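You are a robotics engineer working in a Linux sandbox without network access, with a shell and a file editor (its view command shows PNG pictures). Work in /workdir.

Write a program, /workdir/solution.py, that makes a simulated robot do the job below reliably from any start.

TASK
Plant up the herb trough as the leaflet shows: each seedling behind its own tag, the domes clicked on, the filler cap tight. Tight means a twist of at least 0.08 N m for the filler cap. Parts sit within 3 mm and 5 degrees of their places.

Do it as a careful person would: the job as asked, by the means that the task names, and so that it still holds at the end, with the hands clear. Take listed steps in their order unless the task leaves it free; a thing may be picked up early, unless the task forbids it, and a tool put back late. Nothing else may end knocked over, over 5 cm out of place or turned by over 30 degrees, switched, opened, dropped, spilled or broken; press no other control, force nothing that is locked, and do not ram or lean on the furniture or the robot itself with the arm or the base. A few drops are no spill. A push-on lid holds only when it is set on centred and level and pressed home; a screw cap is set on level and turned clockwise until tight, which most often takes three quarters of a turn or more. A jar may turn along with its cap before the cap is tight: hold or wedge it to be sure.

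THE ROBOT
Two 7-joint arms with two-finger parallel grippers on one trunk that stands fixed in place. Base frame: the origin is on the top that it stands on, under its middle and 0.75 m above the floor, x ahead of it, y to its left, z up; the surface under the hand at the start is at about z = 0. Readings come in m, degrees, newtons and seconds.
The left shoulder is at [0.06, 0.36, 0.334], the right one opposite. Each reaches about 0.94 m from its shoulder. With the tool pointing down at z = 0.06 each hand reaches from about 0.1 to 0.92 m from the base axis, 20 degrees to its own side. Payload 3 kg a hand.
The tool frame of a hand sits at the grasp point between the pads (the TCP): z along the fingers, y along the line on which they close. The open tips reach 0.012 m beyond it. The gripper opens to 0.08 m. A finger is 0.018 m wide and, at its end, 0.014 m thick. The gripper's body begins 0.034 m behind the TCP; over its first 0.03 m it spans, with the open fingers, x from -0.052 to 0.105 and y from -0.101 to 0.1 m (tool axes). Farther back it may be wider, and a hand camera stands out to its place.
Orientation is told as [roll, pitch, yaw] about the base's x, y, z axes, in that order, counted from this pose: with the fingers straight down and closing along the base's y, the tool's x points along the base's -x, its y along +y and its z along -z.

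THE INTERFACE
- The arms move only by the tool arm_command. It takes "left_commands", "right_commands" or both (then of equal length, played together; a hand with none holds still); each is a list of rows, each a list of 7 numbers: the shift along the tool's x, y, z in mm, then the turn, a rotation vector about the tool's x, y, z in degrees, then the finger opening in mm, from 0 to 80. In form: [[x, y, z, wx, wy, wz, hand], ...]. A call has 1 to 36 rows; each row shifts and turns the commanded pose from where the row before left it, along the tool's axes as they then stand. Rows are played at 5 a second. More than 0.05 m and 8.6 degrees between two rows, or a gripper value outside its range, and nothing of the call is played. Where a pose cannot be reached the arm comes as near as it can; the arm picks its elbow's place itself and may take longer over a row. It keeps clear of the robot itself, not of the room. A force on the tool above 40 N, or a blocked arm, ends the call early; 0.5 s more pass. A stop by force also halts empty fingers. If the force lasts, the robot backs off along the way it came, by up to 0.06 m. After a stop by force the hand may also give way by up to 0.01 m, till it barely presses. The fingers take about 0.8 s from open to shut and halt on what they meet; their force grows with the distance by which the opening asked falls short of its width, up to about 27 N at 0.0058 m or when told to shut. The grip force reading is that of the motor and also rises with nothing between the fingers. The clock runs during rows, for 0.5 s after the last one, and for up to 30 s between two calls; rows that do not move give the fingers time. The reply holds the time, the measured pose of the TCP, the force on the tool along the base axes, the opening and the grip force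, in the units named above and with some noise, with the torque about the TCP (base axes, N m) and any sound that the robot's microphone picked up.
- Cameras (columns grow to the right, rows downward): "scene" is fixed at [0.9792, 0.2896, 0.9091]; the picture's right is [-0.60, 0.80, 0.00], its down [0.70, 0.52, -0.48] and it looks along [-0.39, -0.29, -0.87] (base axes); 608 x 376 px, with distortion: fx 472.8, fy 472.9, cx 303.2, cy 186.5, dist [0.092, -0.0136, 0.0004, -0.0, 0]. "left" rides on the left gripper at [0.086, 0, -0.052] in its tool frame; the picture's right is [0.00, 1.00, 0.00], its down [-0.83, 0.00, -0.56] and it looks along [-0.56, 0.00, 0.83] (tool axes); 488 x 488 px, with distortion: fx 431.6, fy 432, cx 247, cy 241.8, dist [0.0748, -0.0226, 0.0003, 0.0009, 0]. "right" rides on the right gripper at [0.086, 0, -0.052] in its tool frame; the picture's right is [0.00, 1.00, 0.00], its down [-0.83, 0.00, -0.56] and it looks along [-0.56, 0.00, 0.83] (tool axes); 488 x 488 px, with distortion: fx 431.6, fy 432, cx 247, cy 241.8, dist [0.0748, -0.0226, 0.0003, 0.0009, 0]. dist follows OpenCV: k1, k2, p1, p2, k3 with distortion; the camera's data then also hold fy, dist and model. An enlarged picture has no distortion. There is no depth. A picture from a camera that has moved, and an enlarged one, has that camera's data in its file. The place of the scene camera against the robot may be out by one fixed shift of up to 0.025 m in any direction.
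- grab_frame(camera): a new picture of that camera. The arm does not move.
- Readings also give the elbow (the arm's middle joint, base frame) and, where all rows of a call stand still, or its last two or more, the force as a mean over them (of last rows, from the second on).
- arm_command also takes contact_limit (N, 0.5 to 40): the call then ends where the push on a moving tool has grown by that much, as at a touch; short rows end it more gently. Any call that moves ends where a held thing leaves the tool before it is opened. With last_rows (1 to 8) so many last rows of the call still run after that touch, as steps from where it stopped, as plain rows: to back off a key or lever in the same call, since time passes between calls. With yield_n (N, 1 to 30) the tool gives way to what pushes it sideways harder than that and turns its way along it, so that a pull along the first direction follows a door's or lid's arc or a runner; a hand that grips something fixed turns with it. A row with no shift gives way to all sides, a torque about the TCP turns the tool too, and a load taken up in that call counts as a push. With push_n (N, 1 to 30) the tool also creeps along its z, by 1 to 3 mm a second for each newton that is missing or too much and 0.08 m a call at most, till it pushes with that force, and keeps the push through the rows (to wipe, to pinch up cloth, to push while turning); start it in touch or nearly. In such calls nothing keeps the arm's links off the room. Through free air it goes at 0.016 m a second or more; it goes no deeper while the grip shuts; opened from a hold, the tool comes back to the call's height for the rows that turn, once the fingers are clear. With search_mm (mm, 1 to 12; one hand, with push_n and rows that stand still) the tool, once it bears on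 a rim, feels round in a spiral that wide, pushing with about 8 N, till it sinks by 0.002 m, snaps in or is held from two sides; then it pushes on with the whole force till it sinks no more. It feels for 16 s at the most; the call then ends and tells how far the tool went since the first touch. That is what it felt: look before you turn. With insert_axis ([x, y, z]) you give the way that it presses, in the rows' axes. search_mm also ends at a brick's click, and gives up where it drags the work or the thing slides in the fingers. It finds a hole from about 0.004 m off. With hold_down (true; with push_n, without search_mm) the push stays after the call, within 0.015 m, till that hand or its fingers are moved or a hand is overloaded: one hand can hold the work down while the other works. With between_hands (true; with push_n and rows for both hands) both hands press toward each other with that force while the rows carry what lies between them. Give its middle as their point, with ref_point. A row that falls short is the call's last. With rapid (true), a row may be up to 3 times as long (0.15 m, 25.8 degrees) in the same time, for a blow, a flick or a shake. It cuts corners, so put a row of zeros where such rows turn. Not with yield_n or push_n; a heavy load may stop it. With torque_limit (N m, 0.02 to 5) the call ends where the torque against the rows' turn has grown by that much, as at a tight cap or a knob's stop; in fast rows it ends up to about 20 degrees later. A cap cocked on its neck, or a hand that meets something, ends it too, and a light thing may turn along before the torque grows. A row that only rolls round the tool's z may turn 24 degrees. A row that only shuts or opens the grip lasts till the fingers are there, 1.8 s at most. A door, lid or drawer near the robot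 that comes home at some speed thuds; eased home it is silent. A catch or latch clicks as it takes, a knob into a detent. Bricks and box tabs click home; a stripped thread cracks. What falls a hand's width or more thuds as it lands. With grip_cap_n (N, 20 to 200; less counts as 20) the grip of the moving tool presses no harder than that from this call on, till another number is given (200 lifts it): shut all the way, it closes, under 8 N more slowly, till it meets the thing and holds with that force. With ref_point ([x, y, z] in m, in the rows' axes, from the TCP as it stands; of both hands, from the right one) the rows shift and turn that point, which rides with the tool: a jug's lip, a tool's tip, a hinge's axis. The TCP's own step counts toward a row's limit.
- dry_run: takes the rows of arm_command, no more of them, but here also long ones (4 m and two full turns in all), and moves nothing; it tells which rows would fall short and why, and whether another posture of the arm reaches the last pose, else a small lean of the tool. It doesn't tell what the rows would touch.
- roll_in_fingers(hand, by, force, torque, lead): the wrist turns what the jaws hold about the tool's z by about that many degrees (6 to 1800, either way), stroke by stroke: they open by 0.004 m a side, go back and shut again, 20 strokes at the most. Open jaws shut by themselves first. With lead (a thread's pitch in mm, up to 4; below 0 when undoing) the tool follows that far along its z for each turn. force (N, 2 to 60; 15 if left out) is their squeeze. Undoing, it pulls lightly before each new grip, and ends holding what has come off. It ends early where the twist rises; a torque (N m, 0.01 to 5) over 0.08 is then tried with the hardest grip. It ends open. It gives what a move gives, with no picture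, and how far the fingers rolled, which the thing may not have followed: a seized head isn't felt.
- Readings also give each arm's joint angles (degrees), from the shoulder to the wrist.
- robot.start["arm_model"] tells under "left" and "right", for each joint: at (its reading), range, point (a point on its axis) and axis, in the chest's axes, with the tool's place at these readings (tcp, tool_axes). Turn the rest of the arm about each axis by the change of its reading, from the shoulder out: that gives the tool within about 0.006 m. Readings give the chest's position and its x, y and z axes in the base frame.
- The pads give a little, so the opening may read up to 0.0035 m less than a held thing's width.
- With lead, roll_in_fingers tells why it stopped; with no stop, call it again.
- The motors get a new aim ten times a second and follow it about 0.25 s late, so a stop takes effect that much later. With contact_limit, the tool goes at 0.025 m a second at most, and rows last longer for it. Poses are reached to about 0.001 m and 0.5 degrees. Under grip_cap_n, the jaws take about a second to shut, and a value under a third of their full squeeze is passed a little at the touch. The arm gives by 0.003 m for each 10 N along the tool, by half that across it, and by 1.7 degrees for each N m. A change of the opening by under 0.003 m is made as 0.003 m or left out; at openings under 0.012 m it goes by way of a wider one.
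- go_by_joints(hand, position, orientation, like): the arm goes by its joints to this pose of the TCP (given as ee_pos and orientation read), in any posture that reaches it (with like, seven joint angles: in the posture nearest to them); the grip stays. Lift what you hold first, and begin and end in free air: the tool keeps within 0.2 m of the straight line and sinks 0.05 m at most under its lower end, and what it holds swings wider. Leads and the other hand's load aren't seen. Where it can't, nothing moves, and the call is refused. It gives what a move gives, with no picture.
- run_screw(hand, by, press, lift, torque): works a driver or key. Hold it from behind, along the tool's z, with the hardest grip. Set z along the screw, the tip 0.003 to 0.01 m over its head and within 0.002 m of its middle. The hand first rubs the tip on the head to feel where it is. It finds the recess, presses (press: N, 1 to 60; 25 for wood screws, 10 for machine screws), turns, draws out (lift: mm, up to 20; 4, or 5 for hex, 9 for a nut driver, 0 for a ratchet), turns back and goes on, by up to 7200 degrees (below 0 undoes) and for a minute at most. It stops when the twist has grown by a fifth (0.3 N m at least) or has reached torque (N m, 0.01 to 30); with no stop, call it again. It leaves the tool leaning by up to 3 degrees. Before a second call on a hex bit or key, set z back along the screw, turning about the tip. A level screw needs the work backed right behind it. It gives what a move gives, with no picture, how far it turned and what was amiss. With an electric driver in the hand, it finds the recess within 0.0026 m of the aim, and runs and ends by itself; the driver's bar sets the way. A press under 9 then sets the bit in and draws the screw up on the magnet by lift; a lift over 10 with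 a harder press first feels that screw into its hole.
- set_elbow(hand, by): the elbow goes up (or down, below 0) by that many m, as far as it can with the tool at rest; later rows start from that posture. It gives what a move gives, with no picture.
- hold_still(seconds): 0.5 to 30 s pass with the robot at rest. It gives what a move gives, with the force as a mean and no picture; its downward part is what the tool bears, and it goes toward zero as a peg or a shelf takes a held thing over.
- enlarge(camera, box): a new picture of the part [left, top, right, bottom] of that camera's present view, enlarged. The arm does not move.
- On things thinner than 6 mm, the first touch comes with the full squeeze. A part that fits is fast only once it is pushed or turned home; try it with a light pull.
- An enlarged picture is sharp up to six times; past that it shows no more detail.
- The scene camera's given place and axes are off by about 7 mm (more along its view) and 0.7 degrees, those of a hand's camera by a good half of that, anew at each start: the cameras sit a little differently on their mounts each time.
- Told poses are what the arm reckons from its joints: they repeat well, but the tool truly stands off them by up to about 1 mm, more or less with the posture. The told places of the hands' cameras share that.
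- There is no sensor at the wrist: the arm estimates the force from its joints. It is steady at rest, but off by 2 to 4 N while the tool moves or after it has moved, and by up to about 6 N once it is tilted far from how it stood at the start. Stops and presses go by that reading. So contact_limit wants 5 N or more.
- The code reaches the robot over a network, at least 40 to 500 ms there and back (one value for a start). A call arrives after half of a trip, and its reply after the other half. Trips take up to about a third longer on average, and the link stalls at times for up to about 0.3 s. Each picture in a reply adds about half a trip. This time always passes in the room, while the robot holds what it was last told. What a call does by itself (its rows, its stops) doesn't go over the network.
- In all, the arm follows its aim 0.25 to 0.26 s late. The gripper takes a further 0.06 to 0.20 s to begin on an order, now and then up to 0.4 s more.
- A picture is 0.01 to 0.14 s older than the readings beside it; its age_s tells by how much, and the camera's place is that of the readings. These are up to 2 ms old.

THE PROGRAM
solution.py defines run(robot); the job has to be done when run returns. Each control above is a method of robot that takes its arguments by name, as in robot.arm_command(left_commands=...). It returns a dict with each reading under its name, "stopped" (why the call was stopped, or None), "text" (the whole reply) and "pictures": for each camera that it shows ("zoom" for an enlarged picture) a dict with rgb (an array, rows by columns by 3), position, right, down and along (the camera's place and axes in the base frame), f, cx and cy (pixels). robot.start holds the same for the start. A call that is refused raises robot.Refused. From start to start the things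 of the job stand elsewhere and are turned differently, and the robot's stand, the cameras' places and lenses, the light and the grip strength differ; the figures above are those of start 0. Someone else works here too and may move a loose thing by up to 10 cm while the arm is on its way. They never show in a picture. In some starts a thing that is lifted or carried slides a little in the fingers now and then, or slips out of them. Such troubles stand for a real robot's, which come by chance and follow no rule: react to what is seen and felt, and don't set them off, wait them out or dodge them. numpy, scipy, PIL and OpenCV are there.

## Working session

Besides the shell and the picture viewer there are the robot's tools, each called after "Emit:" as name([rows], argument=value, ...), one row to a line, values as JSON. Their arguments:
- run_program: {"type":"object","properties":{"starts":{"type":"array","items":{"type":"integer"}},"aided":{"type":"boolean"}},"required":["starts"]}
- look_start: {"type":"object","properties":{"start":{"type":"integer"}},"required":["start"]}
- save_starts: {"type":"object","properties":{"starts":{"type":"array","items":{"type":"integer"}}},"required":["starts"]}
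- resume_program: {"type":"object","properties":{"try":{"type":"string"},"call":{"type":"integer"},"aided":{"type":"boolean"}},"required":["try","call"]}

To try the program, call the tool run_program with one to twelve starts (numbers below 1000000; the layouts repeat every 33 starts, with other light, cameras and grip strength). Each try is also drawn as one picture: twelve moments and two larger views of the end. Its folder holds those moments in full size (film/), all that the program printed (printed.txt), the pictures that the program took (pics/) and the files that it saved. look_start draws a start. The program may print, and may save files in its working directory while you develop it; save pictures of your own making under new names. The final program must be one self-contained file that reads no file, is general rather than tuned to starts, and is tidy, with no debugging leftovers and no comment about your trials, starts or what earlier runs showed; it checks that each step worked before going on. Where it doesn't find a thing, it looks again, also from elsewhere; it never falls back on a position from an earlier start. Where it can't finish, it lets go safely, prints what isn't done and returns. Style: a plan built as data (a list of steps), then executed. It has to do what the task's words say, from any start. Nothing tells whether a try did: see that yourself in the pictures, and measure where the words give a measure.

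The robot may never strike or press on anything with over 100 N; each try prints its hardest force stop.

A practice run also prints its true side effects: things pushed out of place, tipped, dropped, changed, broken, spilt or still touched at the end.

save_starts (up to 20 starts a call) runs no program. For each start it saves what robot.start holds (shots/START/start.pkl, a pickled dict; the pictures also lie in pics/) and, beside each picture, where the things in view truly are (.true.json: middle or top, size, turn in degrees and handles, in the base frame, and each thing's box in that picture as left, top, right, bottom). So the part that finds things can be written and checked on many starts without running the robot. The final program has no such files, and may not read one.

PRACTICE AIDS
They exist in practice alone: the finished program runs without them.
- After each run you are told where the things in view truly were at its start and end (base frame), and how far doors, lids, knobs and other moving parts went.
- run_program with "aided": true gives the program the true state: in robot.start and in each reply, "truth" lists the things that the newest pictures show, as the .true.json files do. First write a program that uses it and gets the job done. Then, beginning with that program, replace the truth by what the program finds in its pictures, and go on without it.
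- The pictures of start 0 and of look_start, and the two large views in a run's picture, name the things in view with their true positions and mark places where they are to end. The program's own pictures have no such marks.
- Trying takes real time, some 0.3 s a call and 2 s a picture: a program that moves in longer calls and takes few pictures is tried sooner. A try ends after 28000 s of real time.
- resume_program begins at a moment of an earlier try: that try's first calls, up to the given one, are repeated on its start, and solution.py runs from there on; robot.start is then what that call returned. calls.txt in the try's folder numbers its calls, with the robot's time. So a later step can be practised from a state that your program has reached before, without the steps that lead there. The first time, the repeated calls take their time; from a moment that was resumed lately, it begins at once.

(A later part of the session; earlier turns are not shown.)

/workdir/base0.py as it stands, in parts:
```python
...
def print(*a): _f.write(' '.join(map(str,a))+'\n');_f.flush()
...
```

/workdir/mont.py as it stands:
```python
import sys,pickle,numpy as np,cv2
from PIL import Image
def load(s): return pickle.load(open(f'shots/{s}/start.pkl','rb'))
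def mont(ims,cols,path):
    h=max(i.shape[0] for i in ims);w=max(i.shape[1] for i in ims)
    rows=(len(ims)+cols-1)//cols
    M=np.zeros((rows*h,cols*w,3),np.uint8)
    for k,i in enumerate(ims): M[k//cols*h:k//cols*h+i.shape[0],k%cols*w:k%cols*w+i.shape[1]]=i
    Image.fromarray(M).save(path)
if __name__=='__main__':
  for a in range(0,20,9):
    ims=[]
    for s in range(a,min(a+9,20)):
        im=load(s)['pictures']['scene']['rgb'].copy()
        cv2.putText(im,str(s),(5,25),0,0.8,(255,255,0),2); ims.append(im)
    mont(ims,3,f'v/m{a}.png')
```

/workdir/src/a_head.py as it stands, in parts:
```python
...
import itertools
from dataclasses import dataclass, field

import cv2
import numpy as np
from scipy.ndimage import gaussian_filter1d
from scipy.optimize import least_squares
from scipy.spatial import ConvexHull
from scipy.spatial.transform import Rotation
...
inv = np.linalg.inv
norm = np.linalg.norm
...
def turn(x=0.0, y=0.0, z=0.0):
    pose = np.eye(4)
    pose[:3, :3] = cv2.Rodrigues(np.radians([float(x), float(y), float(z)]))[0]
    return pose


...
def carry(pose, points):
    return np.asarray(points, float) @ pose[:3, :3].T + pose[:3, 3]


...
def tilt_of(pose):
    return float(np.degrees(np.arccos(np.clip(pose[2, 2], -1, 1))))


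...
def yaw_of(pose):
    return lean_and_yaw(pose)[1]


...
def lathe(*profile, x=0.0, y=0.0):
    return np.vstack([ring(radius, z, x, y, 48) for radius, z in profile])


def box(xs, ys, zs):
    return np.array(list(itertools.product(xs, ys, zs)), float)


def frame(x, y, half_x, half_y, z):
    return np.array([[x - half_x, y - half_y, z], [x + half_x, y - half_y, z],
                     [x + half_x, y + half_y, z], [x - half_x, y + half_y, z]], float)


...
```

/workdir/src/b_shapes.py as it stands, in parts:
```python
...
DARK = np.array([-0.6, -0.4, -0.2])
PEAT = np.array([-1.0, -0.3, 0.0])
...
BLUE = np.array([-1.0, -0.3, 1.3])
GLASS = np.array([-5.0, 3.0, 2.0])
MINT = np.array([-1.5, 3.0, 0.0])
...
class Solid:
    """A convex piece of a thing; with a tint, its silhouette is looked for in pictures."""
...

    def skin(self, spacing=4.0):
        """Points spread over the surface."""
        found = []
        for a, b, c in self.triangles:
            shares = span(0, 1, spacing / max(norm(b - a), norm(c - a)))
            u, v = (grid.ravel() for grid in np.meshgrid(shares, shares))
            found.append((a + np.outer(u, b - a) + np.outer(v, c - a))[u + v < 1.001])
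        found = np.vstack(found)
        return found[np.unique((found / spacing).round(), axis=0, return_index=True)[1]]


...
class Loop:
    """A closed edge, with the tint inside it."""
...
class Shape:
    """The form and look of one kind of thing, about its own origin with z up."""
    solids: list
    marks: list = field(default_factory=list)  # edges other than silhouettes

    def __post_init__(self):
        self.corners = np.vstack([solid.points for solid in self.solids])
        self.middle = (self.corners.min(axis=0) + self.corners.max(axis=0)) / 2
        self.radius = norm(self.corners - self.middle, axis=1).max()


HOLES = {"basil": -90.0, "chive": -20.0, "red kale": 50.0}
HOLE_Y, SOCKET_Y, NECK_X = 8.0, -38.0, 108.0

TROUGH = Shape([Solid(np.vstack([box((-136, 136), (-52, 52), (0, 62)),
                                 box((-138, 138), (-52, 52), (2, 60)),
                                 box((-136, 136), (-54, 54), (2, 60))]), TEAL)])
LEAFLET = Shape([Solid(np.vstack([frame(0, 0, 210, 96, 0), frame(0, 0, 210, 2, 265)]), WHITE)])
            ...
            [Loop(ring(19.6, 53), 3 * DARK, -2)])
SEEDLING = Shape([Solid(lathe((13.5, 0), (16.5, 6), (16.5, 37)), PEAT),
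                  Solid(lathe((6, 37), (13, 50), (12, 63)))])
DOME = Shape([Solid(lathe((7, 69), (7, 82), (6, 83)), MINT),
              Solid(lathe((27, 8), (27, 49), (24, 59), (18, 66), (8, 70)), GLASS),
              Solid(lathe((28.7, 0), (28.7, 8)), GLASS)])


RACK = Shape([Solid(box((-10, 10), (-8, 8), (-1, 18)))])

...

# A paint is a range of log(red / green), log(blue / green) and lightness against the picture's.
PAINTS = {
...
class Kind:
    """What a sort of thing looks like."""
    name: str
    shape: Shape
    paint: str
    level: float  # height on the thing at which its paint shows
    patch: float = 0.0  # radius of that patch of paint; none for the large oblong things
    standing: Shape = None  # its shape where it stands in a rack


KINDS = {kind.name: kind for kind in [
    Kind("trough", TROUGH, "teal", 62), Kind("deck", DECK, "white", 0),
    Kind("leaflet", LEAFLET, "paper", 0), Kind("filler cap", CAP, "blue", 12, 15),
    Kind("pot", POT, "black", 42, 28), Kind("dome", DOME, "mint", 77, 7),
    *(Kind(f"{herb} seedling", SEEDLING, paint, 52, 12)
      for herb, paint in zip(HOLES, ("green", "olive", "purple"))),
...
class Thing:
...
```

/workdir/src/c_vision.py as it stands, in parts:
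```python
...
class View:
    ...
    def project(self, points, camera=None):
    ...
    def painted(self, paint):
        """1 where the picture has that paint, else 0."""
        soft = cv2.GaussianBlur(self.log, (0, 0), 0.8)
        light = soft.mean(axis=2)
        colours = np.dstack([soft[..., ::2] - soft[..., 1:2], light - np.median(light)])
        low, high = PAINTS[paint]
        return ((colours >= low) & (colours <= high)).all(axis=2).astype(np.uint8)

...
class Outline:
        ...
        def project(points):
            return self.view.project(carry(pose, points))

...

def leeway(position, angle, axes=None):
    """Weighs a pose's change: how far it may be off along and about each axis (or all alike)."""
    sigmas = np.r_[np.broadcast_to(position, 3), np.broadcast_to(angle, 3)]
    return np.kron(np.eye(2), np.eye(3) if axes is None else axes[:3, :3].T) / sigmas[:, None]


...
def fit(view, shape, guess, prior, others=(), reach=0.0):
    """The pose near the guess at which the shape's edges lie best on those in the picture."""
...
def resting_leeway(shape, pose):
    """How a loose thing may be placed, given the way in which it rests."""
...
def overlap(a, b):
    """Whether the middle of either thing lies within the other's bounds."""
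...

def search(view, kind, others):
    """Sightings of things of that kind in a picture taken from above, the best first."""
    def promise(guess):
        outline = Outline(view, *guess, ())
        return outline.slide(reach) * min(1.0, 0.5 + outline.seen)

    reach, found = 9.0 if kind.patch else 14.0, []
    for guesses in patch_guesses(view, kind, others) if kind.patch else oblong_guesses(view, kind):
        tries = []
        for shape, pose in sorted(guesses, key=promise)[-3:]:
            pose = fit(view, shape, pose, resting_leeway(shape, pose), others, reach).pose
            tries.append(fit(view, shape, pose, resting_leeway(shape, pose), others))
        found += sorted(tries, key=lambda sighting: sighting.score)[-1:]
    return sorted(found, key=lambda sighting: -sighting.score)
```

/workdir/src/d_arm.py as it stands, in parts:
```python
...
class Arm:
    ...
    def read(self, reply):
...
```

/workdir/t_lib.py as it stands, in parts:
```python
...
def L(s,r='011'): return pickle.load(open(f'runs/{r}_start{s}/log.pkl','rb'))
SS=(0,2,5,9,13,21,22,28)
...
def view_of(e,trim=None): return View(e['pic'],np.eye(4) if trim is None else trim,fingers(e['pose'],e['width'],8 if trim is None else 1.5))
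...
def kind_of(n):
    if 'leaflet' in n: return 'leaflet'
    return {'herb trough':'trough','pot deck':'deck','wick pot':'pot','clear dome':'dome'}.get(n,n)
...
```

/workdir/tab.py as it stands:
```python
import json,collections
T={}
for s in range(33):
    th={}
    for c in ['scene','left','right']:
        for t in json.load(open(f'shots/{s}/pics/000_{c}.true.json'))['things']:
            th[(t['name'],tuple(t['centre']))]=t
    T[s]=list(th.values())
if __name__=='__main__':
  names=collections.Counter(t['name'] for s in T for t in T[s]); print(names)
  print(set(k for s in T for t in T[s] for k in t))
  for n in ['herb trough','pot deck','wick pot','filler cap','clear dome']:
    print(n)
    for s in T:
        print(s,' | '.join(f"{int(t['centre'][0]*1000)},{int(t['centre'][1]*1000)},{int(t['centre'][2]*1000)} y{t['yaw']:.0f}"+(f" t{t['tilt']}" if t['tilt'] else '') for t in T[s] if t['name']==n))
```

View /workdir/v/a.png

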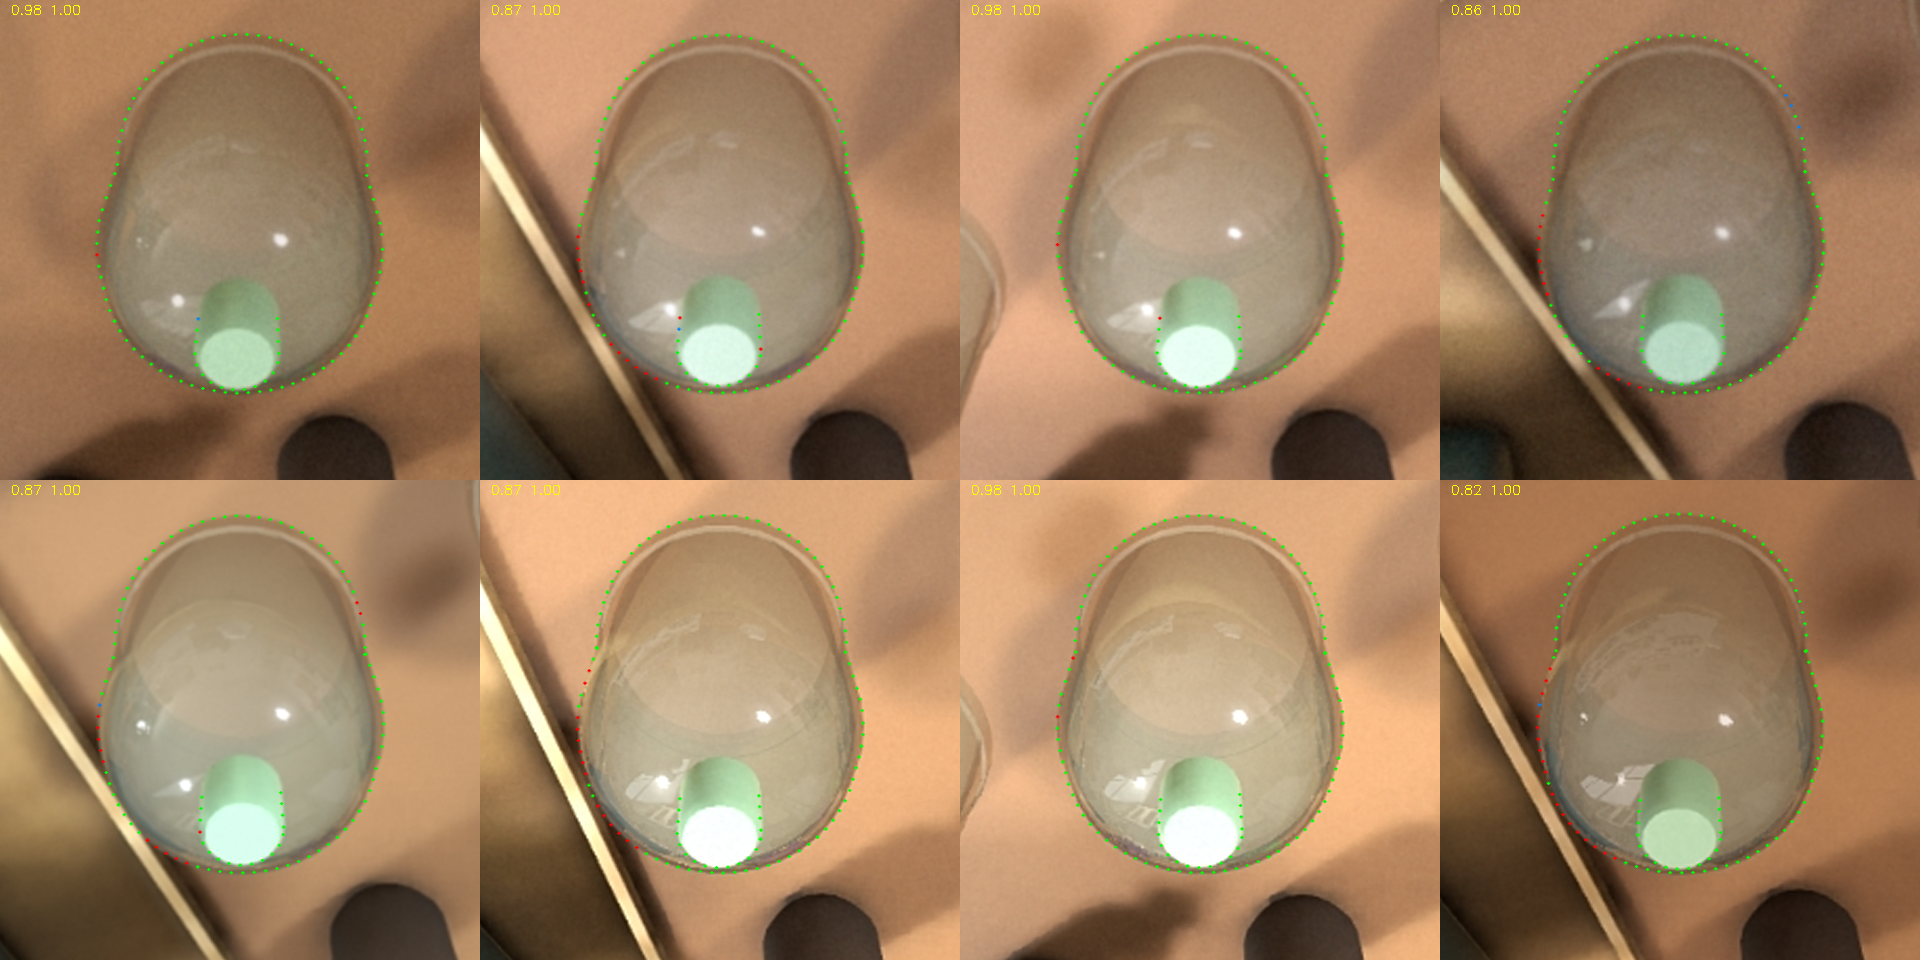

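```bash
cd /workdir && cat runs/010_start3/calls.txt | tail -42 | cut -c1-260; grep -n -i -E "snap|twist|roll|left the" runs/007_start3/printed.txt runs/008_start3/printed.txt runs/010_start3/printed.txt | head -12 | cut -c1-330; grep -n "tag" runs/010_start3/printed.txt | head -12 | cut -c1-250
```

```text
153 296.5 s arm_command
154 297.8 s arm_command
155 298.1 s grab_frame
156 301.0 s arm_command
157 303.0 s arm_command
158 304.7 s arm_command
159 306.4 s arm_command
160 308.1 s arm_command
161 309.8 s arm_command
162 311.6 s arm_command
163 313.3 s arm_command
164 315.0 s arm_command
165 316.8 s arm_command
166 318.5 s arm_command
167 320.3 s arm_command
168 320.4 s grab_frame
169 322.8 s arm_command
170 324.1 s arm_command
171 324.3 s grab_frame
172 327.9 s arm_command
173 330.1 s arm_command
174 331.6 s arm_command
175 333.5 s arm_command
176 336.6 s arm_command
177 336.8 s grab_frame
178 338.4 s arm_command
179 339.8 s arm_command
180 340.0 s grab_frame
181 342.8 s arm_command
182 344.5 s arm_command
183 346.2 s arm_command
184 347.9 s arm_command
185 349.7 s arm_command
186 351.4 s arm_command
187 353.1 s arm_command
188 354.8 s arm_command
189 356.5 s arm_command
190 358.2 s arm_command
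191 358.5 s grab_frame
192 360.8 s arm_command
193 362.1 s arm_command
194 362.4 s grab_frame
runs/007_start3/printed.txt:18:roll_in_fingers [0.4603, 0.06, 0.0812] [0.3, 0.1, 43.8] [0.8, -1.4, -0.2] [0.09, 0.15, 0.09] 0.0448 the twist at the wrist rose to the torque asked for ['time: 87.4', 'fingers rolled: 527.0', 'strokes: 5', 'stopped: the twist at the wrist rose to the torque asked for']
```

```bash
cd /workdir && head -60 runs/010_start3/printed.txt | cut -c1-230
```

```text
(no output)
```

```bash
cd /workdir && python - <<'E'
p='src/b_shapes.py';s=open(p).read()
s=s.replace("GLASS = np.array([-5.0, 3.0, 2.0])","GLASS = np.array([-6.0, 1.5, 0.7])")
s=s.replace("lathe((27, 8), (27, 49), (24, 59), (18, 66), (8, 70))","lathe((27.4, 8), (27.4, 49), (25, 59), (18, 65.5), (7, 69))")
s=s.replace('''SEEDLING = Shape([Solid(lathe((13.5, 0), (16.5, 6), (16.5, 37)), PEAT),
                  Solid(lathe((6, 37), (13, 50), (12, 63)))])''','''SEEDLING = Shape([Solid(lathe((6, 37), (13, 50), (12, 63))),
                  Solid(lathe((13.5, 0), (16.5, 6), (16.5, 37)), PEAT)])''')
s=s.replace("    solids: list\n","    solids: list  # the first one bears its paint\n")
s=s.replace('''axis=1).max()


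HOLES''','''axis=1).max()

    @cached_property
    def skin(self):
        return np.vstack([solid.skin(max(3.0, self.radius / 25)) for solid in self.solids])


HOLES''').replace("def skin(self, spacing=4.0)","def skin(self, spacing)")
s=s.replace('''(28.7, 8)), GLASS)])


RACK''','''(28.7, 8)), GLASS)])
RACK''')
s=s.replace('''# A paint is''','''def pads_shape(width):
    """The faces of the finger pads that a hand's own camera sees, in the tool frame."""
    return Shape([Solid(box((-8, 8), (-width / 2, width / 2), (-5, 11)))],
                 [Loop(carry(turn(y=90), frame(-3.25, side * (width / 2 + 5.5), 8.75, 5.5, 9)), DARK)
                  for side in (-1, 1)])


# A paint is''')
s=s.replace('''    shape: Shape
    pose: np.ndarray = None
''','''    shape: Shape
    pose: np.ndarray = None  # None while it is not known where the thing is
    state: str = "loose"  # or "held", "seated" or "fixed"
''')
open(p,'w').write(s)
p='src/a_head.py';s=open(p).read()
s=s.replace("from dataclasses import dataclass, field\n","from dataclasses import dataclass, field\nfrom functools import cached_property\n").replace("from scipy.optimize import least_squares\n","")
open(p,'w').write(s)
p='src/c_vision.py';s=open(p).read()
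s=s.replace('''def leeway(position, angle, axes=None):
    """Weighs a pose's change: how far it may be off along and about each axis (or all alike)."""
    sigmas = np.r_[np.broadcast_to(position, 3), np.broadcast_to(angle, 3)]
    return np.kron(np.eye(2), np.eye(3) if axes is None else axes[:3, :3].T) / sigmas[:, None]
''','''def leeway(position, angle, axes=np.eye(4), pivot=(0, 0, 0)):
    """Weighs a pose's change: how far its pivot may be off along and about each of the axes."""
    sigmas = np.r_[np.broadcast_to(position, 3), np.broadcast_to(angle, 3)]
    lever = np.eye(6)
    lever[:3, 3:] = np.radians(np.cross(np.eye(3), pivot)).T
    return np.kron(np.eye(2), axes[:3, :3].T) @ lever / sigmas[:, None]
''')
s=s.replace('''        found += sorted(tries, key=lambda sighting: sighting.score)[-1:]
    return sorted(found, key=lambda sighting: -sighting.score)
''','''        found += [(credit(sighting, kind), kind, sighting) for sighting in tries]
    return [entry for entry in found if entry[0]]
''').replace('"""Sightings of things of that kind in a picture taken from above, the best first."""','"""Believable sightings of that kind in a picture taken from above, with their credit."""')
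s=s.replace('''def search(view''','''def paint_share(sighting, kind):
    """How much of the part that should bear the kind's paint does so."""
    view = sighting.outline.view
    pixels = view.project(carry(sighting.pose, sighting.shape.solids[0].points))
    area = np.zeros(view.rgb.shape[:2], np.uint8)
    cv2.fillConvexPoly(area, cv2.convexHull(pixels.round().astype(np.int32)), 1)
    return float((area & view.painted(kind.paint)).sum() / max(area.sum(), 1))


def credit(sighting, kind):
    """How much speaks for a new sighting; 0 if it is not to be believed."""
    outline, paint = sighting.outline, paint_share(sighting, kind)
    clear = outline.normals[outline.contrast > 0.2]
    cornered = np.linalg.eigvalsh(clear.T @ clear)[0] > 4
    least = 0.75 if kind.patch else 0.1 if kind.shape is LEAFLET else 0.45
    if sighting.score < 0.62 or outline.seen < least or paint < 0.1 or not cornered:
        return 0.0
    return sighting.score + 0.3 * outline.seen + 0.5 * paint


def search(view''')
s+='''

class Scene:
    """What is known of the things on the table."""

    def __init__(self):
        self.things = [Thing(kind, kind.shape) for kind in KINDS.values()
                       for _ in range(len(HOLES) if kind.name in ("pot", "dome") else 1)]
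        self.trough, self.deck, self.leaflet = self.things[:3]
        self.spots = []  # where round things have stood, so the ground is flat

    def known(self, *but):
        return [thing for thing in self.things if thing.pose is not None and thing not in but]

    def missing(self):
        return [thing for thing in self.things if thing.pose is None]

    def obstacles(self, *but):
        return np.vstack([np.empty((0, 3))] + [carry(thing.pose, thing.shape.skin)
                                               for thing in self.known(*but)])

    def put(self, thing, pose):
        """Notes a thing's pose; the seated deck takes along all that is seated."""
        if thing is self.deck and thing.state == "seated":
            for rider in self.known(thing):
                if rider.state == "seated" or rider is self.trough:
                    rider.pose = pose @ inv(thing.pose) @ rider.pose
        thing.pose = pose

    def follow(self, view, thing):
        """Looks for a loose thing where it was last seen."""
        prior = resting_leeway(thing.shape, thing.pose)
        return fit(view, thing.shape, thing.pose, prior, self.known(thing), reach=14)

    def take_in(self, *views):
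        """Checks on the loose things that these pictures from above show, and finds missing ones."""
        for view, thing in itertools.product(views, self.things):
            if thing.pose is not None and thing.state == "loose":
                sighting = self.follow(view, thing)
                if sighting.outline.seen > 0.8:
                    thing.pose = sighting.pose if credit(sighting, thing.kind) else None
        for small in (False, True):
            kinds = [kind for kind in KINDS.values() if bool(kind.patch) == small
                     and any(thing.kind is kind for thing in self.missing())]
            found = [entry for view in views for kind in kinds
                     for entry in search(view, kind, self.known())]
            for _, kind, sighting in sorted(found, key=lambda entry: -entry[0]):
                thing = next((thing for thing in self.missing() if thing.kind is kind), None)
                if thing and not any(overlap(sighting, other) for other in self.known()):
                    thing.shape, thing.pose = sighting.shape, sighting.pose
'''
open(p,'w').write(s)
E
cat > t7.py <<'E'
from t_lib import *
for s in SS:
    l=L(s);sc=Scene();t0=time.time();sc.take_in(*[view_of(e) for e in l[:4]]);tr=T[s]+[t for e in l[:4] for t in e['truth']]
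    out=[]
    for th in sc.things:
        if th.pose is None: out.append(th.kind.name+':MISSING');continue
        c=carry(th.pose,th.kind.shape.middle);q=[t for t in tr if kind_of(t['name'])==th.kind.name]
        if not q: out.append(f'{th.kind.name}{c.round()}{yaw_of(th.pose):.0f}');continue
        t=min(q,key=lambda t:norm(c-np.array(t['centre'])*1000));out.append(f"{th.kind.name[:2]}{th.kind.name[-2:]} {norm(c[:2]-np.array(t['centre'][:2])*1000):.0f}/{tilt_of(th.pose)-t['tilt']:.0f}")
    print(s,round(time.time()-t0),*out)
E
OMP_NUM_THREADS=1 python t7.py
```

```text
0 16 trgh 1/0 deck 1/-0 leaflet[215. -29. 132.]-99 fiap 1/1 poot 1/1 poot 3/1 pot:MISSING dome 6/1 dome 3/2 dome 7/0 bang 6/0 chng 6/1 reng 6/0 baag 6/1 chag 7/1 reag 6/1
2 15 trgh 10/0 deck 8/0 leaflet[202. -30. 132.]99 fiap 10/1 poot 9/1 poot 9/0 pot:MISSING dome 7/1 dome 7/0 dome 8/0 bang 5/0 chng 5/0 reng 6/1 basil tag:MISSING chag 5/0 reag 5/0
5 13 trgh 5/0 deck 5/-0 leaflet[243. -90. 132.]92 fiap 4/1 poot 4/0 poot 4/0 poot 4/0 dome 7/1 dome 6/2 dome 7/-4 bang 7/1 chng 7/1 reng 8/1 baag 7/0 chag 7/1 reag 7/0
9 16 trgh 2/0 deck 1/-0 leaflet[217. -31. 132.]86 fiap 1/1 poot 2/1 poot 2/0 poot 1/0 dome 9/2 dome 10/2 dome 6/-2 bang 7/0 chng 7/0 reng 7/1 basil tag:MISSING chag 7/0 reag 6/0
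13 11 trgh 2/0 deck 1/0 leet 8/3 fiap 2/1 poot 2/0 poot 1/0 poot 2/0 dome 6/2 dome 5/0 dome 1/1 basil seedling:MISSING chng 4/0 red kale seedling:MISSING baag 3/1 chive tag:MISSING red kale tag:MISSING
21 16 trgh 8/2 deck 6/-0 leaflet[203. -52. 132.]77 fiap 5/0 poot 7/1 poot 7/1 poot 7/1 dome 2/1 dome 2/0 dome 1/0 bang 3/0 chng 2/0 reng 2/0 baag 1/0 chag 2/1 reag 2/0
22 14 trgh 4/0 deck 5/1 leaflet[ 259. -127.  132.]-91 fiap 4/1 poot 5/1 poot 4/0 poot 5/1 dome 2/6 dome 1/-2 dome 2/0 bang 1/0 chng 1/0 red kale seedling:MISSING baag 1/1 chive tag:MISSING reag 1/0
28 16 trgh 2/0 deck 2/1 leaflet[227. -48. 132.]-94 fiap 3/1 poot 3/0 poot 3/1 poot 5/1 dome 6/2 dome 7/-8 dome 4/5 bang 6/0 chng 6/0 reng 6/0 basil tag:MISSING chag 6/0 reag 7/0
```

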